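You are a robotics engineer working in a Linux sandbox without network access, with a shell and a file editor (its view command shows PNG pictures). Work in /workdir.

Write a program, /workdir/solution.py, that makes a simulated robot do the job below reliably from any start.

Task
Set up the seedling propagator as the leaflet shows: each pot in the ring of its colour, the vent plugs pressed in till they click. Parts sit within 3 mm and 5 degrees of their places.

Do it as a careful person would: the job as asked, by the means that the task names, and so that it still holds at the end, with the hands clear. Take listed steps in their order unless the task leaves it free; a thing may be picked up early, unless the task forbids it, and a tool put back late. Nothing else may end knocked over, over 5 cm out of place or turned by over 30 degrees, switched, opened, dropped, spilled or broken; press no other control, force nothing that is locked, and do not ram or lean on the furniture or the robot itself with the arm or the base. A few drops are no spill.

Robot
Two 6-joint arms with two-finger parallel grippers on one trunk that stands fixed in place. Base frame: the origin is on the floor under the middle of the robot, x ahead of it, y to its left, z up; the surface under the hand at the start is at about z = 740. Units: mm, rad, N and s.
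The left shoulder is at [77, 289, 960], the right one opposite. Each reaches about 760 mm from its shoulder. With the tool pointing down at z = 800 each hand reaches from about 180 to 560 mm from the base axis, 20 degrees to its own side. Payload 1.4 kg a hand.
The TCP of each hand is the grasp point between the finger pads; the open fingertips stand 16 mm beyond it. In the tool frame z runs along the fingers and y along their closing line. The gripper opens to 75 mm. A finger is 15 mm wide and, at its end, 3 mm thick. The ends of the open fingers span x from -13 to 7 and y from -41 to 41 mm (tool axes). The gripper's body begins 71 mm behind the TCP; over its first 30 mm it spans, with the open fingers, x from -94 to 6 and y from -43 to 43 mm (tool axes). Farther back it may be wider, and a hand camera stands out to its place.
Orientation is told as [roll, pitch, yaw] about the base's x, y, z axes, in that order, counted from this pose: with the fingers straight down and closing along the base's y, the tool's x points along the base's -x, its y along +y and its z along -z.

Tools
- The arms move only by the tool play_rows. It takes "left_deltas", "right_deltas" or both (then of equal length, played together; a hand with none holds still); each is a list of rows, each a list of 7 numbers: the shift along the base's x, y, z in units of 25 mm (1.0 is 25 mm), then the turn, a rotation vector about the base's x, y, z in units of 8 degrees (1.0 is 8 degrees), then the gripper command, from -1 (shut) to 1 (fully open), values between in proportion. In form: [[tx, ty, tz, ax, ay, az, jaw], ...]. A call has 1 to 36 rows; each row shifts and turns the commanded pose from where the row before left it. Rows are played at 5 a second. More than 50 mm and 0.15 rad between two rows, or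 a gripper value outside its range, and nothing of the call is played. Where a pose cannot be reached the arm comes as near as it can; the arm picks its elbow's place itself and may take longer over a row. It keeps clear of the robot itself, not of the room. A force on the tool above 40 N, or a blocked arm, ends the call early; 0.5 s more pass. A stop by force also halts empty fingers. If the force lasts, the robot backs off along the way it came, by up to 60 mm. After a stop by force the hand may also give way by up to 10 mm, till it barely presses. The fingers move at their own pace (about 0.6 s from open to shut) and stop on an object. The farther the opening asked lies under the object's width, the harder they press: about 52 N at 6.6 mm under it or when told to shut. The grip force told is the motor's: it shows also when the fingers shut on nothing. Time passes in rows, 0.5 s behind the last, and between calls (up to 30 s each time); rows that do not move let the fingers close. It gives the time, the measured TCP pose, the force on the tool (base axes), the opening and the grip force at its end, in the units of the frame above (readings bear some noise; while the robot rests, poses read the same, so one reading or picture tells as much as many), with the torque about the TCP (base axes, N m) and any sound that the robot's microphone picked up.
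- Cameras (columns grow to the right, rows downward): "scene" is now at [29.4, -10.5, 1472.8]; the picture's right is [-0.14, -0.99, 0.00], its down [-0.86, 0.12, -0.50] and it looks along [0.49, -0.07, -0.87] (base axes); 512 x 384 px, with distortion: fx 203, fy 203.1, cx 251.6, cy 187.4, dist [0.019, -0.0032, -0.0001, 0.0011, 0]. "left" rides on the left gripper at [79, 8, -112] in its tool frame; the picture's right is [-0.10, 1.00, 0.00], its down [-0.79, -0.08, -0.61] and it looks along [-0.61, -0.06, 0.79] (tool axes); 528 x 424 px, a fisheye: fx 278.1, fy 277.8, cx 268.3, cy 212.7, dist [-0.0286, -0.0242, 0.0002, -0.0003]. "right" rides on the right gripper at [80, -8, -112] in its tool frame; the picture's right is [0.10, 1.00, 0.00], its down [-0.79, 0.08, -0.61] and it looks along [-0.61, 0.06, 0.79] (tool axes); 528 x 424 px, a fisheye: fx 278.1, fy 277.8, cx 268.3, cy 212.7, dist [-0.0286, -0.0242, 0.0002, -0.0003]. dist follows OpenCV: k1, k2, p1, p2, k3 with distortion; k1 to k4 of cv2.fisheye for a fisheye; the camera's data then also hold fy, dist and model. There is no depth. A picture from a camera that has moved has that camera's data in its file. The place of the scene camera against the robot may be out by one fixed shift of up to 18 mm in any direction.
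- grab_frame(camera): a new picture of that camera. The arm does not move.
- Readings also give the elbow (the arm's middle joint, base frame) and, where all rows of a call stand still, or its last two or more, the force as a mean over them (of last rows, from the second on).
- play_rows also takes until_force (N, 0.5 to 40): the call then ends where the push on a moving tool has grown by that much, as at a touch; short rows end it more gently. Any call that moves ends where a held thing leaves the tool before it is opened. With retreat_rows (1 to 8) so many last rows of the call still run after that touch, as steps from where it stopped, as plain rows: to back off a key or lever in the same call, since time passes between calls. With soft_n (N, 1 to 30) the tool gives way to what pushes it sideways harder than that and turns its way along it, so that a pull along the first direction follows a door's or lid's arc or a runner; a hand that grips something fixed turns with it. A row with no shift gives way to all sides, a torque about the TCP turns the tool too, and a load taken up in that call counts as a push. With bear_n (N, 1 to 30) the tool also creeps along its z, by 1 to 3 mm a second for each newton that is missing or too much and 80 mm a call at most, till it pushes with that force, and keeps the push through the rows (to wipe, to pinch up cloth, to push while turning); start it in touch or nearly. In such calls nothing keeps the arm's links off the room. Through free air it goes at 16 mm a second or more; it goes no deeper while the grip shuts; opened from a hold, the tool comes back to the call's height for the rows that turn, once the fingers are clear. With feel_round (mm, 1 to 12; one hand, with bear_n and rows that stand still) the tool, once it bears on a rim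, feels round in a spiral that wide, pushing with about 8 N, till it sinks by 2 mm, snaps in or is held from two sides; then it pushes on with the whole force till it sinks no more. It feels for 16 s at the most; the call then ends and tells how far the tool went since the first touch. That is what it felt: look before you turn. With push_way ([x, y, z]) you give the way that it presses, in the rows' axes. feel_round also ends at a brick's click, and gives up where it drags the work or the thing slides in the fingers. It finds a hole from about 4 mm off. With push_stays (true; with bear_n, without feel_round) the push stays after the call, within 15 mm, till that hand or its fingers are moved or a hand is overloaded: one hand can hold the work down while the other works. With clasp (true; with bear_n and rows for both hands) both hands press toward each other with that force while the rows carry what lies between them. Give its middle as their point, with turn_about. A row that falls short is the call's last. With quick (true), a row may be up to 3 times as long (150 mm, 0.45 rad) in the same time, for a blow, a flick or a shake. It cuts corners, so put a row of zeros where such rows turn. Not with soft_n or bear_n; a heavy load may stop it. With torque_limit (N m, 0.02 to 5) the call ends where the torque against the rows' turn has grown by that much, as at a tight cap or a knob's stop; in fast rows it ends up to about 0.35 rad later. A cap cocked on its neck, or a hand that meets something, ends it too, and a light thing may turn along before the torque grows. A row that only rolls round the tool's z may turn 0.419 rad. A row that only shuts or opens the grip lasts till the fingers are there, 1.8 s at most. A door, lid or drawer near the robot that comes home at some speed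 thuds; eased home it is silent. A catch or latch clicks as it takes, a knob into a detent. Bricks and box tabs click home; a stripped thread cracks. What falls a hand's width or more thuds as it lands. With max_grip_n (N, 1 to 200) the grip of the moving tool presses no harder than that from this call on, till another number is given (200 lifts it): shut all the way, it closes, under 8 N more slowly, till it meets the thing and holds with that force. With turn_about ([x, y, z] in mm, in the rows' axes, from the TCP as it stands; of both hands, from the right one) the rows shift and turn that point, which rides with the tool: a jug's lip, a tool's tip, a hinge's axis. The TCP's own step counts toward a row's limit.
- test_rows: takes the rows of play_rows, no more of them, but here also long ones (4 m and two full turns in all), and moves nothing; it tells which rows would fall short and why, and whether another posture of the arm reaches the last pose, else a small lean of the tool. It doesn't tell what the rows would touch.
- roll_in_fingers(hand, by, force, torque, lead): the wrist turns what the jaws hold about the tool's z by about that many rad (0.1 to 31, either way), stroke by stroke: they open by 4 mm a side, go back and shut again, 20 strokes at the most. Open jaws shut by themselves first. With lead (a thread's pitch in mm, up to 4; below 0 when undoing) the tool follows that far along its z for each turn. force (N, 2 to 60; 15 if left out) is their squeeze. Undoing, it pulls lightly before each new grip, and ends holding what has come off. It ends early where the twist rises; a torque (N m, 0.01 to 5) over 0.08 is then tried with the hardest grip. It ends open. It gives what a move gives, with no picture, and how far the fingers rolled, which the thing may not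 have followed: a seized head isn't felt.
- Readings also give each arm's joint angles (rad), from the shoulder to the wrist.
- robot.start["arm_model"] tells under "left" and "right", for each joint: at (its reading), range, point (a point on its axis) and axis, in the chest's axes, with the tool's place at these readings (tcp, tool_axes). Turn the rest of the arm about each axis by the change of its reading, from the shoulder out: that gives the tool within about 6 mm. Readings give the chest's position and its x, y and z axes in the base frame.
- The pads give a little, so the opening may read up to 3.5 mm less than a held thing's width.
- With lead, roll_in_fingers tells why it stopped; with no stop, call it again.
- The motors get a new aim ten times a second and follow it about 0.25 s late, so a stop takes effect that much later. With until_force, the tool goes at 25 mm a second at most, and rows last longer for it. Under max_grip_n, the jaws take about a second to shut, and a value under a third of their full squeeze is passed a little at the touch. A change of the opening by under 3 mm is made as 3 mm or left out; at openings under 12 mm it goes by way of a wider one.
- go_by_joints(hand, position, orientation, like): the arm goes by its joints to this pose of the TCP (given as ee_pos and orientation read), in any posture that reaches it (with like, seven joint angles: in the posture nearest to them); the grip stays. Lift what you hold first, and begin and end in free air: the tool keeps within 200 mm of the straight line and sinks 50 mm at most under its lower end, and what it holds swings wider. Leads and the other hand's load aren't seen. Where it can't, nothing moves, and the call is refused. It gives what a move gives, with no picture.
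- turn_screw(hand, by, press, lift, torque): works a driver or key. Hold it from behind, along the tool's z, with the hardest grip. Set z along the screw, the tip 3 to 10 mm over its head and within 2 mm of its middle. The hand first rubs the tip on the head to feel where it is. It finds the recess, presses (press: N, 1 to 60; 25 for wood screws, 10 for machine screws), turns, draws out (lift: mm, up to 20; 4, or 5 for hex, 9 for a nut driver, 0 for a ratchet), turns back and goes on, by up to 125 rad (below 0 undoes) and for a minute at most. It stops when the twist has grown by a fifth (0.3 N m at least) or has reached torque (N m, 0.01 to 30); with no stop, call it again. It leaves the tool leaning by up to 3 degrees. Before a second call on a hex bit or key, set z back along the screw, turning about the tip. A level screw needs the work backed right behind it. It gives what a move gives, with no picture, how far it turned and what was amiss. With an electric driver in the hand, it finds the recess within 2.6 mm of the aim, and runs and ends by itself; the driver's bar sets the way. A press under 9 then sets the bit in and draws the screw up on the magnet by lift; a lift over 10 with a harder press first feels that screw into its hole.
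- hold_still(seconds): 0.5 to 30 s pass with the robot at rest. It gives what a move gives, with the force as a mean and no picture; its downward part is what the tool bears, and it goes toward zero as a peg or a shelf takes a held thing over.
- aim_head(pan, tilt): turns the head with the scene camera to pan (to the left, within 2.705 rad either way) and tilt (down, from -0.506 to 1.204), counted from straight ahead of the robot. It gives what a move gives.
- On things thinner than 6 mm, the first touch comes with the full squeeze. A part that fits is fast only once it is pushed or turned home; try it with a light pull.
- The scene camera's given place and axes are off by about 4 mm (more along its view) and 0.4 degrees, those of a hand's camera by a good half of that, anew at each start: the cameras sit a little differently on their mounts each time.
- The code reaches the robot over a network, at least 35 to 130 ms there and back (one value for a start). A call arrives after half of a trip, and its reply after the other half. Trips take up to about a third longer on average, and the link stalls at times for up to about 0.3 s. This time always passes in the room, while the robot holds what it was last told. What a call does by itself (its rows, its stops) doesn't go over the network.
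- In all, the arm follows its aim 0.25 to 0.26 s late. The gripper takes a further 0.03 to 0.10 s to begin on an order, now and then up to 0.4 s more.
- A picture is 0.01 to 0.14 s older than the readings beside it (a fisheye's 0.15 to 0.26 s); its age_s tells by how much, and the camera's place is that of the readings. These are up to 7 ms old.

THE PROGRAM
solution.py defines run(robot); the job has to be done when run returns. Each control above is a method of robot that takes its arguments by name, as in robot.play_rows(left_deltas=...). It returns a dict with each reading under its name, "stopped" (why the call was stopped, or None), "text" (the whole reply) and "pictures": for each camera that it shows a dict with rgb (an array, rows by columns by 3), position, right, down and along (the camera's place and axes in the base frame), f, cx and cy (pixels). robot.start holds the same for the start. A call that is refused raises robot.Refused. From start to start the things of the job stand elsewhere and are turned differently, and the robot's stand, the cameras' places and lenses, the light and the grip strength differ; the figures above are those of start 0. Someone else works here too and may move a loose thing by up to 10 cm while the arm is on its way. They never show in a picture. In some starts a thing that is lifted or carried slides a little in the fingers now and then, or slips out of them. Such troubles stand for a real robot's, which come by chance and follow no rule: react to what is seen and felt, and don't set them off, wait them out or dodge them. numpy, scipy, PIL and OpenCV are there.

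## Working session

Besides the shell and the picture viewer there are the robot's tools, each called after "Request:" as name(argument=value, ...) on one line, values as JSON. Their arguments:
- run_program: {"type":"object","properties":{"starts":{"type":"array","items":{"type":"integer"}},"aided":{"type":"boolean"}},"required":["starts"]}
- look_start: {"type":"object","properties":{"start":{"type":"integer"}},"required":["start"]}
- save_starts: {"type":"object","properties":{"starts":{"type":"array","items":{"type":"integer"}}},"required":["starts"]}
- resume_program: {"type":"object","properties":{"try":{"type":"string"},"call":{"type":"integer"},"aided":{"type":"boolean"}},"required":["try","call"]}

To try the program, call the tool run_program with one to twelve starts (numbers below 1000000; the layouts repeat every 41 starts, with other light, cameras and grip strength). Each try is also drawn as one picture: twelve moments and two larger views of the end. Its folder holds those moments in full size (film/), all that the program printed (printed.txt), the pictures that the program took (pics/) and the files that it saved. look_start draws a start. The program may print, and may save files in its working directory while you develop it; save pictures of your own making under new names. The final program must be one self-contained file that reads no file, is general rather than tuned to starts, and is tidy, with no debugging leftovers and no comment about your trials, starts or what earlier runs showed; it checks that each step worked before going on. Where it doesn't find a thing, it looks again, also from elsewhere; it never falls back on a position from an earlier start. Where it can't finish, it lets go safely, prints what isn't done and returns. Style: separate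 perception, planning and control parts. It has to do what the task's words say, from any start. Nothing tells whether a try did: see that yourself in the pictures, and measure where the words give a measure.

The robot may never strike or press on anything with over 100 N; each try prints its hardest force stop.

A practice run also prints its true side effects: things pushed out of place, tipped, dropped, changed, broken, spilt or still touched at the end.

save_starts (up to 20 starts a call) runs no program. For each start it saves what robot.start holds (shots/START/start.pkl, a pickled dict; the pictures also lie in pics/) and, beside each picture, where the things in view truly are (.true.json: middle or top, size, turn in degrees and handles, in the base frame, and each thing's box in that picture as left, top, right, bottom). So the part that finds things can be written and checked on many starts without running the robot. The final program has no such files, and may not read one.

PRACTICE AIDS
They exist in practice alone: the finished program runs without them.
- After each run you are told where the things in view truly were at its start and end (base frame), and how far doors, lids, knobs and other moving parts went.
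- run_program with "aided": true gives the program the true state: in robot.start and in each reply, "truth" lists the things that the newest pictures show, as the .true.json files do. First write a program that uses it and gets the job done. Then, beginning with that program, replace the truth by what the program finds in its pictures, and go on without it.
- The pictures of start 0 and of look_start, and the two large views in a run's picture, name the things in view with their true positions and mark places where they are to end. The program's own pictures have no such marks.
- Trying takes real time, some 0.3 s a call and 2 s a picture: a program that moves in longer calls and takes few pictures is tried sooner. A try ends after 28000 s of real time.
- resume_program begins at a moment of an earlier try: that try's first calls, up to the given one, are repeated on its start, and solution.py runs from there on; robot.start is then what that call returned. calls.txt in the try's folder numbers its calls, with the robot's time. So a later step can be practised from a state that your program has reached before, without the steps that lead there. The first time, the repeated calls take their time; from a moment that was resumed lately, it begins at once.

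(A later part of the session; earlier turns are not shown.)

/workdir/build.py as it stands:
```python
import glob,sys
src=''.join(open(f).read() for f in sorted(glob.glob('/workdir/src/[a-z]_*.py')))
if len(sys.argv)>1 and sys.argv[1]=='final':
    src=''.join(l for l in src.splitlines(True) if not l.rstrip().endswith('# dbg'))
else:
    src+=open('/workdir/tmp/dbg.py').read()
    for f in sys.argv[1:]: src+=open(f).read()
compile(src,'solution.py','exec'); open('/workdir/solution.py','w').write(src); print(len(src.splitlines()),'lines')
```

```bash
cd /workdir && head -360 src/c_percep.py
```

```text
# ======================================================================================================================
# Perception
# ======================================================================================================================

WOOD_CHROMA = np.array([0.13, -0.17])
# For the first six COLOURS, seen from the wood's chroma: hue (degrees), its half width, least and full strength.
HUES = [(192, 27, 0.14, 0.36), (135, 25, 0.27, 0.45), (277, 20, 0.12, 0.35), (326, 24, 0.10, 0.30),
        (339, 17, 0.20, 0.50), (4, 15, 0.18, 0.45)]
# Through the dome only these colours show, as a faint tint.
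VEILED = [COLOURS.index(colour) for colour in ("blue", "yellow", "orange", "coral")]
TINTS = np.array([[np.cos(hue * DEG), np.sin(hue * DEG)] for hue, *_ in HUES]) / 0.14


def spread(level=0.0, upright=0.0, tilt=0.0, yaw=0.0):
    """Standard deviations of a pose: in x and y, in z, and (in degrees) about x and y and about z."""
    return np.array([level, level, upright, tilt * DEG, tilt * DEG, yaw * DEG])


# How a part may lie off in the fingers (in the tool's axes) when they have just closed, how it may slide there, and
# how it may turn there when it catches on something.
IN_HAND = np.array([0.8, 0.5, 0.8, 0.6 * DEG, 1.5 * DEG, 0.6 * DEG])
SLIDING = np.array([0.7, 0.1, 0.7, 0.2 * DEG, 1.2 * DEG, 0.2 * DEG])
TURNING = np.array([0, 0, 0, 0, 3 * DEG, 0])


class View:
    """A picture of a hand's fisheye camera, with one map for each colour that the parts have."""

    def __init__(self, picture, camera):
        self.rgb = picture["rgb"].astype(np.float32)
        self.size = np.array(self.rgb.shape[1::-1])
        self.focal = np.array([picture["f"], picture["fy"]])
        self.middle = np.array([picture["cx"], picture["cy"]])
        self.dist = np.r_[1, picture["dist"]]
        self.field = self.shows(np.indices(self.size).T)
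        self.chroma, light = self._against_wood(camera)
        self.maps = self._colour_maps(self.chroma, light)

    def pixels(self, local):
        """The pixels of points given in the camera's own frame."""
        radius = np.hypot(local[..., 0], local[..., 1]) + 1e-9
        angle = np.minimum(np.arctan2(radius, local[..., 2]), 1.4)
        bent = angle * np.polyval(self.dist[::-1], angle ** 2)
        return local[..., :2] * (bent / radius)[..., None] * self.focal + self.middle

    def shows(self, pixels):
        return ((pixels > 4) & (pixels < self.size - 5)).all(-1) & (length(pixels - self.middle) < 0.93 * self.focal[0])

    @staticmethod
    def sample(image, pixels):
        """An image's values at a two-dimensional array of pixels."""
        return cv2.remap(image, pixels.astype(np.float32), None, cv2.INTER_LINEAR, borderMode=cv2.BORDER_REPLICATE)

    def lookup(self, pixels, colours, veiled):
        """How much of its own colour each pixel has."""
        column, row = np.moveaxis(np.clip(np.rint(pixels), 0, self.size - 1).astype(int), -1, 0)
        values = self.maps[row, column, colours]
        if veiled.any():
            values = np.where(veiled, (self.chroma[row, column] * TINTS[colours * veiled]).sum(-1), values)
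        return values

    def _against_wood(self, camera):
        """Chroma and brightness, counted from those of the table's wood to be rid of the camera's colour cast."""
        logs = np.log(cv2.GaussianBlur(self.rgb, (0, 0), 0.7) + 12)
        chroma, light = logs[..., [0, 2]] - logs[..., 1:2], logs.mean(-1)
        table = np.moveaxis(np.mgrid[200:760:8, -560:480:8, TABLE:TABLE + 1], 0, -1)[:, :, 0]
        spots = self.pixels(carry(inverse(camera), table))
        tones, lights = (self.sample(image, spots)[self.shows(spots)] for image in (chroma, light))
        wood, level = WOOD_CHROMA, np.median(light)
        for reach in (0.15, 0.1, 0.07):
            alike = (length(tones - wood) < reach) & (lights > 4.1)
            if alike.sum() > 20:
                wood, level = np.median(tones[alike], 0), np.median(lights[alike])
        return chroma - wood.astype(np.float32), light - np.float32(level)

    @staticmethod
    def _colour_maps(away, light):
        hue, strength = np.arctan2(away[..., 1], away[..., 0]) / np.float32(DEG), length(away)
        maps = [ramp(strength, low, high) * ramp(np.abs((hue - middle + 180) % 360 - 180), width + 6, width - 6)
                for middle, width, low, high in HUES]
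        neutral = ramp(away @ np.float32([-0.6, 0.8]), 0.03, 0.15) * ramp(length(away + WOOD_CHROMA), 0.28, 0.16)
        pale = neutral * ramp(light, -0.75, -0.45)
        maps += [pale, 0.6 * pale + light, light / 0.6, -light / 0.6, ramp(strength, 0.15, 0.09)]
        return np.stack(maps, -1).astype(np.float32)


class HeadView(View):
    """A picture of the head's camera, which has an ordinary lens."""

    def pixels(self, local):
        flat = np.clip(local[..., :2] / np.maximum(local[..., 2:], 1), -1.7, 1.7)
        return flat * np.polyval(self.dist[2::-1], (flat ** 2).sum(-1))[..., None] * self.focal + self.middle

    def shows(self, pixels):
        return ((pixels > 1) & (pixels < self.size - 2)).all(-1)


def camera_pose(picture):
    axes = np.array([picture["right"], picture["down"], picture["along"]], float).T
    return make_pose(picture["position"], turn(turn_vector(axes)))


def find_leaflets(picture):
    """The poses of the leaflets' feet, from the paper's lower and side edges in a picture of the head's camera."""
    camera = camera_pose(picture)
    view = HeadView(picture, camera)
    paper = cv2.GaussianBlur(np.clip(view.maps[..., COLOURS.index("white")], 0, 1), (0, 0), 0.6)
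    probes = []
    for inset in (7, -12):
        edge = [(inset, y) for y in np.linspace(-195, 195, 14)]
        edge += [(up, side * (LEAFLET_HALF - inset)) for up in np.linspace(20, 140, 7) for side in (1, -1)]
        probes += [(up * np.sin(LEAFLET_LEAN), y, up * np.cos(LEAFLET_LEAN)) for up, y in edge]
    feet = np.moveaxis(np.mgrid[500:960:6, -700:900:8, TABLE:TABLE + 1], 0, -1).reshape(-1, 1, 3)
    yaws, scores = np.arange(-20, 21, 2) * DEG, []
    for yaw in yaws:
        values = view.sample(paper, view.pixels(carry(inverse(camera), feet + probes @ about_z(yaw).T)))
        inside, outside = np.split(values, 2, axis=1)
        scores.append((inside - outside).mean(1))
    best, found = np.max(scores, 0), []
    while best.max() > 0.42:
        k = np.argmax(best)
        found.append(make_pose(feet[k, 0], about_z(yaws[np.argmax(np.array(scores)[:, k])])))
        best[np.abs(feet[:, 0, 1] - feet[k, 0, 1]) < 2 * LEAFLET_HALF] = 0
    return found


class Frame:
    """A pose relative to a parent frame, or to the base if it has none."""

    def __init__(self, parent=None, pose=np.eye(4)):
        self.parent, self.pose = parent, pose

    @property
    def world(self):
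        return self.parent.world @ self.pose if self.parent else self.pose

    def lineage(self):
        return [self] + (self.parent.lineage() if self.parent else [])

    @property
    def root(self):
        return self.lineage()[-1]

    def move_by(self, step):
        self.pose = nudged(self.pose, step)

    def twists(self):
        """The twist in the base frame that each of the six numbers of a step gives."""
        axes = self.parent.world[:3, :3] if self.parent else np.eye(3)
        return np.block([[axes, np.cross(self.world[:3, 3], axes.T).T], [np.zeros((3, 3)), axes]])


class Thing(Frame):
    def __init__(self, kind, parent=None, pose=np.eye(4)):
        super().__init__(parent, pose)
        self.kind = kind

    @property
    def middle(self):
        return carry(self.world, self.kind.hull.centre)

    @property
    def rest(self):
        return self.kind.rest_at(self.world)

    def spread(self, level, upright=0.0, tilt=0.0, yaw=0.0):
        """Standard deviations for this thing's pose. How a round thing is turned does not matter while it stands."""
        return spread(level, upright, tilt, 0 if self.kind.is_round and not is_lying(self.world) else yaw)


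class Posture(Frame):
    """The tool's pose as the joints' readings give it, with offsets for the sag that the motors do not see."""

    def __init__(self, arm, parent):
        super().__init__(parent)
        self.arm, self.joints, self.offsets = arm, np.zeros(6), np.zeros(6)

    def read(self, joints):
        self.joints = joints
        self.pose, self._twists = self.arm.chain(joints + self.offsets)

    def move_by(self, step):
        self.offsets = self.offsets + step
        self.read(self.joints)

    def twists(self):
        return self._twists


class Belief:
    """The frames whose poses are estimated, with the covariance of their errors (a Kalman filter's state)."""

    def __init__(self):
        self.frames, self.covariance = [], np.zeros((0, 0))

    def slot(self, frame):
        return slice(6 * self.frames.index(frame), 6 * self.frames.index(frame) + 6)

    def reset(self, frame, deviations, keep=0.0):
        """Forgets the frame's error, or all but a part of it, and gives it these deviations anew."""
        if frame not in self.frames:
            self.frames.append(frame)
            self.covariance = np.pad(self.covariance, (0, 6))
        self.covariance[self.slot(frame)] *= keep
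        self.covariance[:, self.slot(frame)] *= keep
        self.loosen(frame, np.maximum(deviations, spread(0.02, 0.02, 0.005, 0.005)) * np.sqrt(1 - keep ** 2))

    def loosen(self, frame, deviations, pivot=None):
        """Adds doubt to a frame's pose; it turns about its origin or about a pivot, given in its parent's frame."""
        steps = np.diag(deviations)
        if pivot is not None:
            steps[:3] += np.cross(steps[3:].T, frame.pose[:3, 3] - pivot).T
        self.covariance[self.slot(frame), self.slot(frame)] += steps @ steps.T

    def slopes(self, frame, points, ways):
        """How points that ride on a frame shift along the given ways, for a step of each estimated frame."""
        wrenches, slopes = np.c_[ways, np.cross(points, ways)], np.zeros((len(points), len(self.covariance)))
        for link in (link for link in frame.lineage() if link in self.frames):
            slopes[:, self.slot(link)] = wrenches @ link.twists()
        return slopes

    def pin(self, frame, deviation):
        """Takes in that the frame's origin is where it is thought to be, within this deviation."""
        slopes = self.slopes(frame, np.tile(frame.world[:3, 3], (3, 1)), np.eye(3))
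        shared = slopes @ self.covariance
        self.covariance -= shared.T @ np.linalg.solve(shared @ slopes.T + deviation ** 2 * np.eye(3), shared)


class Track:
    """What one picture shows of one thing: how many edge points, which part of all, and how well they match."""

    def __init__(self, thing):
        self.thing, self.count, self.seen, self.match, self.fill = thing, 0, 0.0, 0.0, 0.0

    def choose_edges(self, view, camera, screens):
        """Picks the edge points that are neither hidden nor seen against their own colour; gives their number."""
        own, eye = self.thing.world, camera[:3, 3]
        edges = self.thing.kind.edges(carry(inverse(own), eye), 0.011)
        world = carry(own, edges[0])
        keep = view.shows(view.pixels(carry(inverse(camera), world)))
        veiled, mute = np.zeros((2, len(world)), bool)
        world += 2.5 * unit(eye - world)
        for other in screens:
            back = inverse(other.world)
            start, ends = carry(back, eye), carry(back, world)
            if other is not self.thing and keep.any() and other.kind.hull.blocks(start, ends, 2).any():
                for solid in (solid for solid in other.kind.solids if not solid.clear):
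                    keep &= ~solid.blocks(start, ends, 3.0 if other.kind.is_flat else 1.0)
                if other.kind.veil:
                    veiled |= other.kind.veil.blocks(start, ends, 0)
            for backdrop in other.kind.backdrops if self.thing.kind.is_round else ():
                mute |= (edges[3] == COLOURS.index(backdrop.colour)) & backdrop.blocks(start, 2 * ends - start, 0)
        self.seen = (keep & ~veiled).sum() / max(len(keep), 1)
        if self.thing.kind.is_flat:
            self.seen *= ramp(unit(eye - carry(own, PLATE * UP)) @ own[:3, 2], 0.15, 0.4)
        keep &= ~mute & (~veiled | np.isin(edges[3], VEILED))
        self.points, self.ways, self.outward, self.colours, self.veiled = (array[keep] for array in (*edges, veiled))
        self.count = int(keep.sum())
        return self.count

    @property
    def good(self):
        return self.count >= 10 and self.match >= 0.42

    @property
    def convincing(self):
        return self.match >= 0.6 and self.in_view > 0.5

    @property
    def absent(self):
        return self.in_view > 0.7 and self.match < 0.3

    @property
    def quality(self):
        return self.match * ramp(self.fill, 0.15, 0.6)

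    @property
    def evidence(self):
        return self.count * (self.match - 0.35)

    def beats(self, other):
        return self.evidence > 1.15 * max(other.evidence, 0) + 2

    @property
    def balance(self):
        """The number of edge points that are borne out, less that of the others."""
        return self.count * (2 * self.match - 1)

    @property
    def in_view(self):
        return np.sqrt(ramp(self.count, 8, 24 if self.thing.kind.is_round else 150) * ramp(self.seen, 0.1, 0.8))


class Fit:
    """Updates a belief from one picture, by fitting the things' outlines to the edges in it."""

    def __init__(self, view, camera, belief, things, screens):
        self.view, self.camera, self.belief, self.screens = view, camera, belief, screens
        self.tracks = {thing: Track(thing) for thing in things}
        self.prior = np.linalg.inv(belief.covariance)
        self.normal, self.drift = self.prior, np.zeros(len(self.prior))

    def run(self):
        """Fits all things, then fits again without those that the picture does not bear out."""
        tracks = self._settle(list(self.tracks.values()), (6, 4, 3, 2), search=True)
        self._settle([track for track in tracks if track.good], (2, 1.5))
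        self.belief.covariance = np.linalg.inv(self.normal)
        return self.tracks

    def _settle(self, tracks, reaches, search=False):
        for k, reach in enumerate(reaches):
            if k % 2 == 0:
                camera = self.camera.world
                tracks = [track for track in tracks if track.choose_edges(self.view, camera, self.screens) >= 10]
            for track in tracks:
                self._find_edges(track, reach, self._best_shift(track) if search and k == 0 else 0)
            for scale in (reach, reach / 2, reach / 3):
                self._improve(tracks, scale)
        return tracks

    def _draw(self, track):
        """The pixels of the edge points, and the normals there, which point away from the colour."""
        to_camera = inverse(self.camera.world) @ track.thing.world
        pixels, ahead, out = (self.view.pixels(carry(to_camera, track.points + 0.05 * way))
                              for way in (0, track.ways, track.outward))
        normals = unit(ahead - pixels)[:, ::-1] * [1, -1]
        track.normals = normals * np.where(((out - pixels) * normals).sum(1) < 0, -1, 1)[:, None]
        track.found = pixels
        return pixels, track.normals

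    def _best_shift(self, track):
        """The shift in the picture, within the belief's doubt, at which the outline meets its colours best."""
        pixels, normals = self._draw(track)
        slopes = self._misses(track)[1][::4]
        reach = min(3.5 * np.sqrt(((slopes @ self.belief.covariance) * slopes).sum(1).max()), 40)
        if reach < 3:
            return 0
        stride = max(1, len(pixels) // 90)
        pixels, normals, *colours = (array[::stride] for array in (pixels, normals, track.colours, track.veiled))
        shifts = 2.0 * np.array(list(itertools.product(range(-int(reach / 2), int(reach / 2) + 1), repeat=2)))
        spots = pixels + shifts[:, None]
        fall = self.view.lookup(spots - 2 * normals, *colours) - self.view.lookup(spots + 2 * normals, *colours)
        return shifts[np.argmax(np.clip(fall, -0.3, 0.6).mean(1) * (1 - 0.25 * (length(shifts) / reach) ** 2))]

    def _find_edges(self, track, reach, shift):
        """Searches across each edge point for the end of its colour, then for the steepest change beside that."""
        pixels, normals = self._draw(track)
        steps = np.arange(-reach - 3, reach + 3.1, 0.5)
        lines = [(pixels + shift + k * normals[:, ::-1] * [1, -1])[:, None] + steps[:, None] * normals[:, None]
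                 for k in (-1, 0, 1)]
        colour = sum(self.view.lookup(line, track.colours[:, None], track.veiled[:, None]) for line in lines) / 3
        rgb = sum(self.view.sample(self.view.rgb, line) for line in lines) / 3
        fall = -6.4 * ndimage.gaussian_filter1d(colour, 1.5, order=1, mode="nearest")
        rows = np.arange(len(pixels))
        best = np.argmax((fall * np.exp(-0.5 * (steps / reach) ** 2))[:, 6:-6], 1) + 6
        strength = ramp(fall[rows, best], 0.05, 0.3)
        contrast = unit(rgb[rows, best + 3] - rgb[rows, best - 3])
        steep = (ndimage.gaussian_filter1d(rgb, 1.2, axis=1, order=1, mode="nearest") * contrast[:, None]).sum(-1)
```

```bash
cd /workdir && tail -n +361 src/c_percep.py
```

```text
        for _ in range(3):
            best += np.argmax([steep[rows, best + k] for k in (-1, 0, 1)], 0) - 1
        before, peak, after = (steep[rows, best + k] for k in (-1, 0, 1))
        offset = steps[best] + 0.25 * np.clip((before - after) / np.minimum(before - 2 * peak + after, -1e-6), -1, 1)
        track.found = pixels + shift + offset[:, None] * normals
        track.weights = strength * ramp(peak, 0.7, 2.5) * (peak >= np.maximum(before, after))
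        filled = np.clip(colour[:, 1:len(steps) // 2].max(1), 0, 1)
        track.fill = np.average(filled, weights=1.001 - (track.colours == COLOURS.index("light")))

    def _misses(self, track):
        """How far each edge point lies from its edge (pixels), and how that changes with the belief's frames."""
        points = carry(track.thing.world, track.points)
        moved = carry(inverse(self.camera.world), points + np.vstack([np.zeros(3), 0.01 * np.eye(3)])[:, None])
        across = ((self.view.pixels(moved) - track.found) * track.normals).sum(-1)
        slope = (across[1:] - across[0]).T / 0.01
        of_thing, of_camera = (self.belief.slopes(frame, points, slope) for frame in (track.thing, self.camera))
        return across[0], of_thing - of_camera

    def _improve(self, tracks, scale):
        """One robust Gauss-Newton step. The errors along one outline are alike, so many points count for less each.

        Blur makes a small part look wider or narrower than it is, so its width is not taken to tell its distance.
        """
        self.normal, pull = self.prior.copy(), self.prior @ self.drift
        for track in tracks:
            miss, slopes = self._misses(track)
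            trust = track.weights / (1 + (miss / scale) ** 2) / (max(0.45, 0.4 * scale) ** 2 * (1 + track.count / 60))
            swell = trust @ slopes / (trust.sum() + 1 / (0.6 if track.thing.kind.is_round else 0.1) ** 2)
            self.normal += (slopes - swell).T @ (trust[:, None] * slopes)
            pull += (slopes - swell).T @ (trust * miss)
            track.match = (np.minimum(2 * track.weights, 1) * ramp(np.abs(miss), 1.6, 0.8)).mean()
        step = -np.linalg.solve(self.normal, pull)
        self.drift += step
        for frame in self.belief.frames:
            frame.move_by(step[self.belief.slot(frame)])


def try_pose(shot, thing, deviations, screens):
    """Fits a stand-in for a part from a guessed pose, with the camera held fixed; gives its track."""
    belief = Belief()
    belief.reset(thing, deviations)
    return Fit(shot.view, Frame(pose=shot.camera), belief, [thing], screens).run()[thing]


class Finder:
    """Searches a stretch of the table for parts, in one picture that is laid flat at several heights."""
    CELL, LEVEL, RIM, COARSE = 3.0, 6.0, 45, 4

    def __init__(self, shot, area):
        self.shot, self.view, self.corner = shot, shot.view, np.r_[area[0], TABLE]
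        nodes = (np.arange(0, (b - a) / self.CELL + 2 * self.RIM, self.COARSE) for a, b in zip(*area))
        x, y = ((cells + (self.COARSE - 1) / 2 - self.RIM) * self.CELL for cells in nodes)
        self.nodes = self.corner + np.stack(np.meshgrid(x, y, [0], indexing="ij"), -1)[:, :, 0]

    def _flat(self, level, colour):
        """How much of a colour each cell of a level plane has."""
        pixels = self.view.pixels(carry(inverse(self.shot.camera), self.nodes + self.LEVEL * level * UP))
        pixels = cv2.resize(pixels.astype(np.float32), None, fx=self.COARSE, fy=self.COARSE)
        image = np.clip(self.view.maps[..., colour], 0, 1) * self.view.field
        return cv2.GaussianBlur(self.view.sample(image, pixels), (0, 0), 0.6)

    @staticmethod
    def _probes(kind, rest):
        """Points just inside and just outside the outline of a part that rests so, with their colours and signs."""
        standing = kind.is_round and not rest.lies
        points, _, outward, colours = kind.edges(carry(inverse(rest.pose), [-280 * standing, 0, 400]), 0.012)
        chosen = np.flatnonzero(colours != COLOURS.index("light"))
        chosen = chosen[::max(1, len(chosen) // 40)]
        inside, outside = (2.5, 6) if kind.is_round else (3, 9)
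        probes = np.vstack([points[chosen] - inside * outward[chosen], points[chosen] + outside * outward[chosen]])
        return carry(rest.pose, probes), np.tile(colours[chosen], 2), np.repeat([1, -1], len(chosen)) / len(chosen)

    def guesses(self, kind, rest, count):
        """The poses, with the table's wood around them, at which the probes meet their colours best."""
        probes, colours, signs = self._probes(kind, rest)
        rows, columns = self.COARSE * np.array(self.nodes.shape[:2]) - 2 * self.RIM
        flat = functools.lru_cache(maxsize=None)(self._flat)
        yaws = np.arange(0, 360, (15 if rest.lies else 45) if kind.is_round else 8) * DEG
        scores = np.zeros((len(yaws), rows, columns), np.float32)
        for score, yaw in zip(scores, yaws):
            cells = np.rint(probes @ about_z(yaw).T / [self.CELL, self.CELL, self.LEVEL]).astype(int)
            for (i, j, level), colour, sign in zip(cells + [self.RIM, self.RIM, 0], colours, signs):
                score += np.float32(sign) * flat(level, colour)[i:i + rows, j:j + columns]
        wood = ndimage.uniform_filter(flat(0, COLOURS.index("wood")), int(2 * (kind.hull.radius + 25) / self.CELL))
        best = scores.max(0) * (wood[self.RIM:-self.RIM, self.RIM:-self.RIM] > 0.12)
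        peaks = np.argwhere((best == ndimage.maximum_filter(best, 13)) & (best > 0.2))
        peaks = sorted(peaks, key=lambda peak: -best[tuple(peak)])[:count]
        return [make_pose(self.corner + [self.CELL * i, self.CELL * j, 0], about_z(yaws[scores[:, i, j].argmax()]))
                for i, j in peaks]

    def find(self, kind, rest, screens, count=4):
        """Sightings of a kind of part that rests in a given way: how sure each is, and its pose."""
        eye, sightings = self.shot.camera[:3, 3], []
        for guess in self.guesses(kind, rest, count):
            thing = Thing(kind, pose=guess @ rest.pose)
            track = try_pose(self.shot, thing, thing.spread(7, 10, 2, 6), screens)
            sight = thing.pose[:3, 3] - eye
            place = eye + sight * (TABLE + rest.pose[2, 3] - eye[2]) / sight[2]
            sightings.append((track.quality * track.in_view, rest.below(make_pose(place, thing.pose[:3, :3]))))
        return sightings


class Eye:
    """The frames that lead from one arm's readings to its true tool and camera, each with its own kind of error."""
    PLAY = spread(1.3, 1.2, 0.22, 0.2)
    SAG = np.array([0.008, 0.01, 0.018, 0.026, 0.028, 0.04])

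    def __init__(self, arm, mount, belief):
        self.arm, self.belief, self.last_joints = arm, belief, None
        self.base = Frame()
        self.posture = Posture(arm, self.base)
        self.flange = Frame(self.posture)
        self.tool = Frame(self.flange)
        self.camera = Frame(self.tool, mount)
        self.posture.read(arm.inverse(make_pose([380, 280 * arm.sign, 900], FINGERS_DOWN)))
        for frame, deviations in ((self.base, spread(7, 5)), (self.posture, self.SAG), (self.flange, spread(7, 5)),
                                  (self.tool, self.PLAY), (self.camera, spread(2.5, 2.5, 0.2, 0.2))):
            belief.reset(frame, deviations)
        belief.pin(self.tool, 3)

    def move_to(self, joints):
        """Takes the joints' readings at a new picture; the farther they moved, the less of the old play holds."""
        moved = 0 if self.last_joints is None else np.abs(joints - self.last_joints).sum()
        keep = 0.9 * np.exp(-moved / 0.4)
        self.posture.read(joints)
        self.tool.pose, self.last_joints = nudged(np.eye(4), keep * step_between(np.eye(4), self.tool.pose)), joints
        self.belief.reset(self.tool, self.PLAY, keep)
        self.belief.loosen(self.posture, np.full(6, 0.0015 * np.sqrt(moved)))

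    def joints_for(self, tools):
        """The readings at which the true tool has one or many given poses."""
        poses = inverse(self.base.pose) @ tools @ inverse(self.flange.pose @ self.tool.pose)
        return self.arm.inverse(poses) - self.posture.offsets

    def tool_at(self, joints):
        return self.base.pose @ self.arm.forward(joints + self.posture.offsets) @ self.flange.pose @ self.tool.pose


def squeezed(thing, hold, tool):
    """The pose that a thing takes when the fingers close on it: square to their pads and midway between them."""
    own, across = thing.world, tool[:3, 1]
    line = unit(across - own[:3, 2] * (own[:3, 2] @ across)) if thing.kind.is_round else own[:3, :3] @ hold[:3, 1]
    pivot = make_pose(carry(own @ hold, PAD_MIDDLE))
    step = np.r_[across * (across @ (tool[:3, 3] - pivot[:3, 3])), turn_between(line, across)]
    return nudged(pivot, step) @ inverse(pivot) @ own


def slid(pose, angle, way):
    """The pose, in the tool's frame, of a held part that has turned between the pads and slid some way down."""
    return make_pose(PAD_MIDDLE, about_y(angle)) @ make_pose(-PAD_MIDDLE) @ pose @ make_pose(-way * UP)


class Shot:
    """A picture with the readings that belong to it."""

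    def __init__(self, eye, picture, opening, held):
        self.eye, self.joints, self.opening = eye, eye.posture.joints, opening
        self.tool, self.camera = eye.tool.world, eye.camera.world
        self.view = View(picture, self.camera)
        self.load = [(held.kind, held.pose)] if held else []

    def riders(self, tool):
        """The hand and what it holds, with the tool at a given pose."""
        hand = Thing(hand_kind(round(self.opening)), pose=tool)
        return [hand, *(Thing(kind, pose=tool @ pose) for kind, pose in self.load)]


class Scene:
    """All that is known of the parts and of the hands' true poses.

    A part is lost while its place is unknown, doubted when a picture has missed it, and faint once that proved wrong.
    """
    WHOLE_TABLE = np.array([[170, -740], [850, 580]])

    def __init__(self, parts):
        self.belief, self.parts, self.deck = Belief(), parts, Thing(make_deck())
        self.lost, self.doubted, self.faint, self.fallen, self.refuted = set(parts), set(), set(), set(), []

    @property
    def things(self):
        """The parts whose places are known."""
        return [part for part in self.parts if self.lost.isdisjoint(part.lineage())]

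    def attach(self, thing, parent, deviations, world=None):
        """Ties a thing to the frame that now carries it (None for the table)."""
        world = thing.world if world is None else world
        thing.parent, thing.pose = parent, inverse(parent.world) @ world if parent else world
        self.belief.reset(thing, deviations)
        self.lost.discard(thing)
        self.doubted.discard(thing)

    def give_up(self, thing):
        """Notes that a close look did not find a thing where it was thought to be."""
        self.lost.add(thing)
        self.refuted.append((thing.kind, thing.world[:2, 3]))

    def screens(self, shot, subject, tool=None):
        """What may hide a subject in a shot, or would if the shot were taken with the tool at another pose."""
        standing = [thing for thing in self.things if thing is not subject and shot.eye.tool not in thing.lineage()]
        riders = shot.riders(shot.tool if tool is None else tool)
        return [self.deck, *standing, *(riders[:1] if subject.parent is shot.eye.tool else riders)]

    def would_see(self, shot, tool, thing):
        """Which part of a thing's edges a shot would show if it were taken with the tool at another pose."""
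        track = Track(thing)
        track.choose_edges(shot.view, tool @ shot.eye.camera.pose, self.screens(shot, thing, tool))
        return track.seen

    def calibrate(self, shot):
        """Finds how the camera sits on the hand, from the outline of the open fingers."""
        fingers = Thing(OpenFingers(shot.opening), shot.eye.tool)
        Fit(shot.view, shot.eye.camera, self.belief, [fingers], []).run()

    def observe(self, shot):
        """Updates the poses from a shot and notes the things that it misses; gives the track of each thing."""
        shot.eye.move_to(shot.joints)
        things = self.things
        for thing in things:
            self.belief.loosen(thing, thing.spread(0.2, yaw=0.05) * (0.4 if thing.parent else 1))
        hand = Thing(hand_kind(round(shot.opening)), shot.eye.tool)
        tracks = Fit(shot.view, shot.eye.camera, self.belief, things, [*things, hand, self.deck]).run()
        shot.tool, shot.camera = shot.eye.tool.world, shot.eye.camera.world
        self.doubted |= {thing for thing in things if tracks[thing].absent}
        self.doubted -= {thing for thing in things if tracks[thing].good and tracks[thing].in_view > 0.5}
        return tracks

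    def _try_poses(self, thing, shot, parent, poses, deviations):
        """The tracks of a thing fitted from its present pose and from others, given in a parent's frame."""
        frame, screens = Frame(pose=parent.world) if parent else Frame(), self.screens(shot, thing)
        return [try_pose(shot, Thing(thing.kind, frame, pose), deviations, screens)
                for pose in [inverse(frame.pose) @ thing.world, *poses]]

    def try_seat(self, thing, shot, seat):
        """Tests whether a part has come to rest on its seat after all."""
        pose, deviations = inverse(seat.parent.world) @ nudged(thing.world, seat.miss(thing)), thing.spread(1, 1, 1, 1)
        present, seated = self._try_poses(thing, shot, seat.parent, [pose], deviations)
        better = seated.good and seated.beats(present)
        DBG.note("   refit", *[f"{t.count}/{t.match:.2f}/t{lean(t.thing.world) / DEG:.0f}" for t in (present, seated)], better)  # dbg
        if better:
            self.attach(thing, seat.parent, deviations, seated.thing.world)
        return better

    def try_slides(self, track, shot):
        """Tests whether a held part that matches badly has slid or turned far between the pads."""
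        thing, is_round = track.thing, track.thing.kind.is_round
        if track.match > 0.75 or track.in_view < 0.5:
            return False
        most = 96 if is_round and track.match < 0.5 else 24
        poses = [slid(thing.pose, angle * DEG, way) for angle in range(-most, most + 1, 12) for way in (0, 4)]
        near, *others = self._try_poses(thing, shot, thing.parent, poses, 3 * SLIDING)
        best = max([near, *(other for other in others if other.beats(near))], key=lambda other: other.evidence)
        better = best.beats(track) and best.match > (0.7 if is_round else 0.55)
        better &= best.count > max(40, 0.7 * track.count)
        DBG.note("   refit", *[f"{t.count}/{t.match:.2f}/t{lean(t.thing.world) / DEG:.0f}" for t in (near, best)], better)  # dbg
        if better:
            self.attach(thing, thing.parent, 3 * SLIDING, best.thing.world)
        return better

    def _rests(self, thing):
        """A thing that was seen before may lie on its side now, and one that has fallen may even stand on its head."""
        rests = [rest for rest in thing.kind.rests if thing in self.fallen or not rest.is_upturned]
        return rests if thing in self.belief.frames else rests[:1]

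    def reconsider(self, track, shot):
        """Tests from close by whether a small part that has fallen, or that matches badly, rests in another way."""
        thing = track.thing
        if thing.parent or not thing.kind.is_round or thing not in self.fallen and track.match > 0.7:
            return False
        axis, kind = thing.world[:3, 2], thing.kind
        poses = [make_pose(TABLE * UP, about_z(np.arctan2(axis[1], axis[0]) + yaw * DEG)) @ rest.pose
                 for rest in self._rests(thing) for yaw in range(0, 360, 30 if rest.lies else 360)]
        poses = [shifted(pose, (thing.middle - carry(pose, kind.hull.centre)) * [1, 1, 0]) for pose in poses]
        tracks = self._try_poses(thing, shot, None, poses, spread(3, 0.5, 0, 8))
        best = max(tracks, key=lambda track: track.balance)
        found = best.thing
        better = best.match > max(0.7, tracks[0].match - 0.02) and best.balance > tracks[0].balance + 4
        better &= best.count > 20 and found.world[:3, 2] @ axis < 0.9
        DBG.note("   refit", *[f"{t.count}/{t.match:.2f}/t{lean(t.thing.world) / DEG:.0f}" for t in (tracks[0], best)], better)  # dbg
        if better:
            self.attach(thing, None, found.spread(3, yaw=3), found.rest.below(found.world))
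            self.fallen.add(thing)
        return better

    def is_taken(self, kind, pose):
        """Whether a known thing already stands where this one is thought to be."""
        middle = carry(pose, kind.hull.centre)
        return any(other.kind.hull.distance(carry(inverse(other.world), middle)) < 6 for other in self.things)

    def support(self, thing, pose, shots):
        """How well all shots together bear out a small part near this pose, and the pose that they agree on."""
        guess, belief, sure, total = Thing(thing.kind, pose=pose), Belief(), 0, 0.4
        belief.reset(guess, guess.spread(6, yaw=4))
        for shot in sorted(shots, key=lambda shot: length(shot.camera[:3, 3] - pose[:3, 3])):
            belief.loosen(guess, spread(1.2, 0.5))
            track = Fit(shot.view, Frame(pose=shot.camera), belief, [guess], self.screens(shot, thing)).run()[guess]
            sure, total = sure + track.quality * track.in_view ** 2, total + track.in_view ** 2
        return sure / total, make_pose([*guess.pose[:2, 3], pose[2, 3]], guess.pose[:3, :3])

    def locate(self, thing, finders, least=0.5):
        """Looks for a lost thing all over the finders' shots, and enters it if it is there."""
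        kind = thing.kind
        sightings = [one for rest in self._rests(thing) for one in self._sightings(thing, rest, finders, least)]
        refuted = [place for other, place in self.refuted if other is kind]
        sightings = [(quality - 0.2 * any(length(place - pose[:2, 3]) < 25 for place in refuted), pose)
                     for quality, pose in sightings]
        DBG.note("   sightings", *[f"{q:.2f}/{p[:2, 3].round()}t{lean(p) / DEG:.0f}" for q, p in sightings])  # dbg
        quality, pose = max(sightings, key=lambda sighting: sighting[0], default=(0, None))
        if quality > least:
            if kind.name == "tray" and pose[:3, 0] @ thing.world[:3, 0] < 0:
                pose = pose @ kind.turns[1]
            self.attach(thing, None, Thing(kind, pose=pose).spread(6 if kind.is_round else 25, yaw=4), pose)
            if is_lying(pose):
                self.fallen.add(thing)
        return quality > least

    def _sightings(self, thing, rest, finders, least):
        kind, sightings = thing.kind, []
        found = [s for finder in finders for s in finder.find(kind, rest, self.screens(finder.shot, thing))]
        for quality, pose in sorted(found, key=lambda sighting: -sighting[0]):
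            is_new = all(length(pose[:2, 3] - other[:2, 3]) > 14 for _, other in sightings)
            if quality > min(least + 0.1, 0.5) and is_new and not self.is_taken(kind, pose):
                sightings.append((quality, pose))
        if kind.is_round:
            return [self.support(thing, pose, [finder.shot for finder in finders]) for _, pose in sightings[:7]]
        return sightings

    def relocate(self, thing, shots):
        """Looks for a thing around its last place; tells whether it was found."""
        area = np.clip(thing.world[:2, 3] + [[-170], [170]], *self.WHOLE_TABLE)
        self.lost.add(thing)
        found = self.locate(thing, [Finder(shot, area) for shot in shots])
        self.lost.discard(thing)
        if found:
            self.observe(shots[-1])
        return found

    def survey(self, shots, least):
        """Finds the large parts first: they show how the arms sag, which sharpens the search for the small ones."""
        for large in (True, False):
            finders = [Finder(shot, self.WHOLE_TABLE) for shot in shots]
            for thing in (part for part in self.parts if part in self.lost and part.kind.is_round != large):
                if self.locate(thing, finders, least) and large:
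                    for shot in sorted(shots, key=lambda shot: length(shot.camera[:3, 3] - thing.pose[:3, 3])):
                        self.observe(shot)
                    finders = [Finder(shot, self.WHOLE_TABLE) for shot in shots]
            for shot in shots:
                self.observe(shot)
```

```bash
cd /workdir && python build.py
```

```text
2296 lines
```

Request:
run_program(starts=[205,206,207,208,209,210,211,212,213,214,215,216], aided=true)

```text
start 205: the program ran to its end; ended at 934 s after 556 calls; force stops 0; side effects: none; picture: runs/039_start205/film.png
truly, at the start (base frame, mm): green water tray middle [534.0, 18.0, 757.0], turned 86.0 degrees; grey pot rack middle [478.0, -238.0, 762.0], turned -9.0 degrees; clear dome middle [644.0, 265.0, 790.0], turned 29.0 degrees; orange seedling pot middle [284.0, -409.0, 774.0], turned 91.0 degrees; white seedling pot middle [303.0, -332.0, 773.0], turned 23.0 degrees; blue seedling pot middle [482.0, -370.0, 774.0], turned 145.0 degrees; yellow seedling pot middle [388.0, -355.0, 773.0], turned 88.0 degrees; black gauge tube middle [374.0, 205.0, 762.0], turned -94.0 degrees; orange float middle [352.0, 103.0, 773.0], turned 80.0 degrees; red vent plug middle [344.0, -164.0, 750.0], turned 85.0 degrees; red vent plug middle [321.0, 248.0, 750.0], turned 52.0 degrees; orange seal ring middle [425.0, -725.0, 742.0], turned 90.0 degrees; green filter cap middle [530.0, -720.0, 778.0], turned -90.0 degrees; sealed seedling dish middle [345.0, 420.0, 748.0], turned 90.0 degrees; yellow filter screen middle [425.0, -805.0, 769.0], turned 90.0 degrees
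truly, at the end (base frame, mm): green water tray middle [437.0, -37.0, 757.0], turned 0.0 degrees; grey pot rack middle [435.0, -36.0, 766.0], turned -180.0 degrees; clear dome middle [436.0, -38.0, 816.0], turned 0.0 degrees; orange seedling pot middle [491.0, -9.0, 778.0], turned -133.0 degrees; white seedling pot middle [379.0, -9.0, 777.0], turned 0.0 degrees; blue seedling pot middle [490.0, -64.0, 778.0], turned -156.0 degrees; yellow seedling pot middle [380.0, -62.0, 777.0], turned 132.0 degrees; black gauge tube middle [436.0, -37.0, 766.0], turned -143.0 degrees; orange float middle [436.0, -37.0, 781.0], turned 49.0 degrees; red vent plug middle [491.0, -38.0, 848.0], turned 176.0 degrees; red vent plug middle [381.0, -38.0, 848.0], turned 53.0 degrees; sealed seedling dish middle [345.0, 420.0, 748.0], turned 90.0 degrees; white seedling box right front ear middle [317.0, 513.0, 741.0], turned to -0.0 degrees (shut 90.0, open 0.0); white seedling box right side middle [406.0, 513.0, 741.0], turned to 0.0 degrees (shut 90.0, open 0.0); white seedling box inner wall middle [272.0, 620.0, 741.0], turned to 0.0 degrees (shut 90.0, open 0.0); white seedling box wall top middle [295.0, 620.0, 741.0], turned to -0.0 degrees (shut 90.0, open 0.0)
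truly, parts that move: white seedling box right front ear turns from 90 (shut) to 0 (open) degrees: -0 at the start, -0 to -0 on the way, -0 at the end; white seedling box right side turns from 90 (shut) to 0 (open) degrees: 0 at the start, 0 to 0 on the way, 0 at the end; white seedling box inner wall turns from 90 (shut) to 0 (open) degrees: 0 at the start, 0 to 0 on the way, 0 at the end; white seedling box wall top turns from 90 (shut) to 0 (open) degrees: -0 at the start, -0 to -0 on the way, -0 at the end; white seedling box right back ear turns from 90 (shut) to 0 (open) degrees: 0 at the start, 0 to 0 on the way, 0 at the end; white seedling box right lid wing turns from 90 (shut) to 0 (open) degrees: 0 at the start, 0 to 0 on the way, 0 at the end
Trying again: the rack is not where it was.
Trying again: the right arm was stopped (the held thing left the tool).
The propagator is set up.

start 206: the program ran to its end; ended at 793 s after 523 calls; force stops 0; side effects: none; picture: runs/039_start206/film.png
truly, at the start (base frame, mm): green water tray middle [525.0, -190.0, 757.0], turned -90.0 degrees; grey pot rack middle [619.0, -465.0, 762.0], turned -104.0 degrees; clear dome middle [637.0, 87.0, 790.0], turned 12.0 degrees; orange seedling pot middle [681.0, -240.0, 774.0], turned 50.0 degrees; white seedling pot middle [372.0, -227.0, 773.0], turned -69.0 degrees; blue seedling pot middle [490.0, -406.0, 774.0], turned 135.0 degrees; yellow seedling pot middle [653.0, -153.0, 773.0], turned 172.0 degrees; black gauge tube middle [415.0, -301.0, 762.0], turned -142.0 degrees; orange float middle [363.0, -133.0, 773.0], turned 81.0 degrees; red vent plug middle [360.0, -76.0, 750.0], turned 11.0 degrees; red vent plug middle [423.0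, 76.0, 750.0], turned 33.0 degrees; sealed seedling dish middle [445.0, 270.0, 748.0], turned 90.0 degrees; white seedling box right front ear middle [417.0, 363.0, 741.0], turned to -0.0 degrees (shut 90.0, open 0.0); moss brick middle [565.0, 270.0, 748.0], turned -2.0 degrees; white seedling box right side middle [506.0, 363.0, 741.0], turned to 0.0 degrees (shut 90.0, open 0.0); white seedling box inner wall middle [372.0, 470.0, 741.0], turned to 0.0 degrees (shut 90.0, open 0.0)
truly, at the end (base frame, mm): green water tray middle [525.0, -190.0, 757.0], turned -90.0 degrees; grey pot rack middle [524.0, -190.0, 766.0], turned -90.0 degrees; clear dome middle [524.0, -190.0, 816.0], turned 90.0 degrees; orange seedling pot middle [499.0, -132.0, 778.0], turned 35.0 degrees; white seedling pot middle [497.0, -247.0, 777.0], turned -84.0 degrees; blue seedling pot middle [552.0, -132.0, 778.0], turned 164.0 degrees; yellow seedling pot middle [551.0, -247.0, 777.0], turned -172.0 degrees; black gauge tube middle [524.0, -190.0, 766.0], turned -133.0 degrees; orange float middle [524.0, -190.0, 781.0], turned 65.0 degrees; red vent plug middle [525.0, -135.0, 848.0], turned -4.0 degrees; red vent plug middle [524.0, -245.0, 848.0], turned -42.0 degrees; white seedling box inner wall middle [372.0, 470.0, 741.0], turned to 0.0 degrees (shut 90.0, open 0.0); white seedling box wall top middle [395.0, 470.0, 741.0], turned to -0.0 degrees (shut 90.0, open 0.0); white seedling box front wall middle [419.0, 470.0, 741.0], turned to -0.0 degrees (shut 90.0, open 0.0); white seedling box right front ear middle [417.0, 363.0, 741.0], turned to -0.0 degrees (shut 90.0, open 0.0); white seedling box left front ear middle [417.0, 577.0, 741.0], turned to -0.0 degrees (shut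 90.0, open 0.0)
truly, parts that move: white seedling box right front ear turns from 90 (shut) to 0 (open) degrees: -0 at the start, -0 to -0 on the way, -0 at the end; white seedling box right side turns from 90 (shut) to 0 (open) degrees: 0 at the start, 0 to 0 on the way, 0 at the end; white seedling box inner wall turns from 90 (shut) to 0 (open) degrees: 0 at the start, 0 to 0 on the way, 0 at the end; white seedling box wall top turns from 90 (shut) to 0 (open) degrees: -0 at the start, -0 to -0 on the way, -0 at the end; white seedling box front wall turns from 90 (shut) to 0 (open) degrees: -0 at the start, -0 to -0 on the way, -0 at the end; white seedling box left front ear turns from 90 (shut) to 0 (open) degrees: -0 at the start, -0 to -0 on the way, -0 at the end; white seedling box right back ear turns from 90 (shut) to 0 (open) degrees: 0 at the start, 0 to 0 on the way, 0 at the end; white seedling box right lid wing turns from 90 (shut) to 0 (open) degrees: 0 at the start, 0 to 0 on the way, 0 at the end
Trying again: the orange pot is not where it was.
The propagator is set up.

start 207: the program ran to its end; ended at 937 s after 629 calls; force stops 0; side effects: none; picture: runs/039_start207/film.png
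truly, at the start (base frame, mm): green water tray middle [507.0, -182.0, 757.0], turned 174.0 degrees; grey pot rack middle [634.0, -429.0, 762.0], turned -82.0 degrees; clear dome middle [506.0, 85.0, 790.0], turned -22.0 degrees; orange seedling pot middle [410.0, -322.0, 774.0], turned -123.0 degrees; white seedling pot middle [427.0, -434.0, 773.0], turned -92.0 degrees; blue seedling pot middle [409.0, -511.0, 774.0], turned -66.0 degrees; yellow seedling pot middle [305.0, -512.0, 773.0], turned 18.0 degrees; black gauge tube middle [296.0, -316.0, 762.0], turned 15.0 degrees; orange float middle [256.0, -91.0, 773.0], turned 65.0 degrees; red vent plug middle [333.0, -251.0, 750.0], turned 15.0 degrees; red vent plug middle [264.0, -14.0, 750.0], turned 95.0 degrees; sealed seedling dish middle [345.0, 270.0, 748.0], turned 90.0 degrees; moss brick middle [465.0, 270.0, 748.0], turned -2.0 degrees; white seedling box right front ear middle [317.0, 363.0, 741.0], turned to -0.0 degrees (shut 90.0, open 0.0); white seedling box right side middle [406.0, 363.0, 741.0], turned to 0.0 degrees (shut 90.0, open 0.0)
truly, at the end (base frame, mm): green water tray middle [507.0, -181.0, 757.0], turned 174.0 degrees; grey pot rack middle [506.0, -179.0, 766.0], turned -6.0 degrees; clear dome middle [506.0, -181.0, 816.0], turned 174.0 degrees; orange seedling pot middle [447.0, -201.0, 778.0], turned -99.0 degrees; white seedling pot middle [559.0, -213.0, 777.0], turned -8.0 degrees; blue seedling pot middle [452.0, -147.0, 778.0], turned 47.0 degrees; yellow seedling pot middle [564.0, -159.0, 777.0], turned 102.0 degrees; black gauge tube middle [505.0, -180.0, 766.0], turned 144.0 degrees; orange float middle [506.0, -181.0, 781.0], turned 27.0 degrees; red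 vent plug middle [561.0, -187.0, 848.0], turned 10.0 degrees; red vent plug middle [452.0, -175.0, 848.0], turned 74.0 degrees; white seedling box inner wall middle [272.0, 470.0, 741.0], turned to 0.0 degrees (shut 90.0, open 0.0); white seedling box wall top middle [295.0, 470.0, 741.0], turned to -0.0 degrees (shut 90.0, open 0.0); white seedling box front wall middle [319.0, 470.0, 741.0], turned to -0.0 degrees (shut 90.0, open 0.0); white seedling box right front ear middle [317.0, 363.0, 741.0], turned to -0.0 degrees (shut 90.0, open 0.0); white seedling box left front ear middle [317.0, 577.0, 741.0], turned to -0.0 degrees (shut 90.0, open 0.0)
truly, parts that move: white seedling box right front ear turns from 90 (shut) to 0 (open) degrees: -0 at the start, -0 to -0 on the way, -0 at the end; white seedling box right side turns from 90 (shut) to 0 (open) degrees: 0 at the start, 0 to 0 on the way, 0 at the end; white seedling box inner wall turns from 90 (shut) to 0 (open) degrees: 0 at the start, 0 to 0 on the way, 0 at the end; white seedling box wall top turns from 90 (shut) to 0 (open) degrees: -0 at the start, -0 to -0 on the way, -0 at the end; white seedling box front wall turns from 90 (shut) to 0 (open) degrees: -0 at the start, -0 to -0 on the way, -0 at the end; white seedling box left front ear turns from 90 (shut) to 0 (open) degrees: -0 at the start, -0 to -0 on the way, -0 at the end; white seedling box right back ear turns from 90 (shut) to 0 (open) degrees: 0 at the start, 0 to 0 on the way, 0 at the end; white seedling box back wall turns from 90 (shut) to 0 (open) degrees: -0 at the start, -0 to -0 on the way, -0 at the end
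Trying again: the dome does not go in.
The propagator is set up.

start 208: the program ran to its end; ended at 721 s after 455 calls; force stops 0; side effects: none; picture: runs/039_start208/film.png
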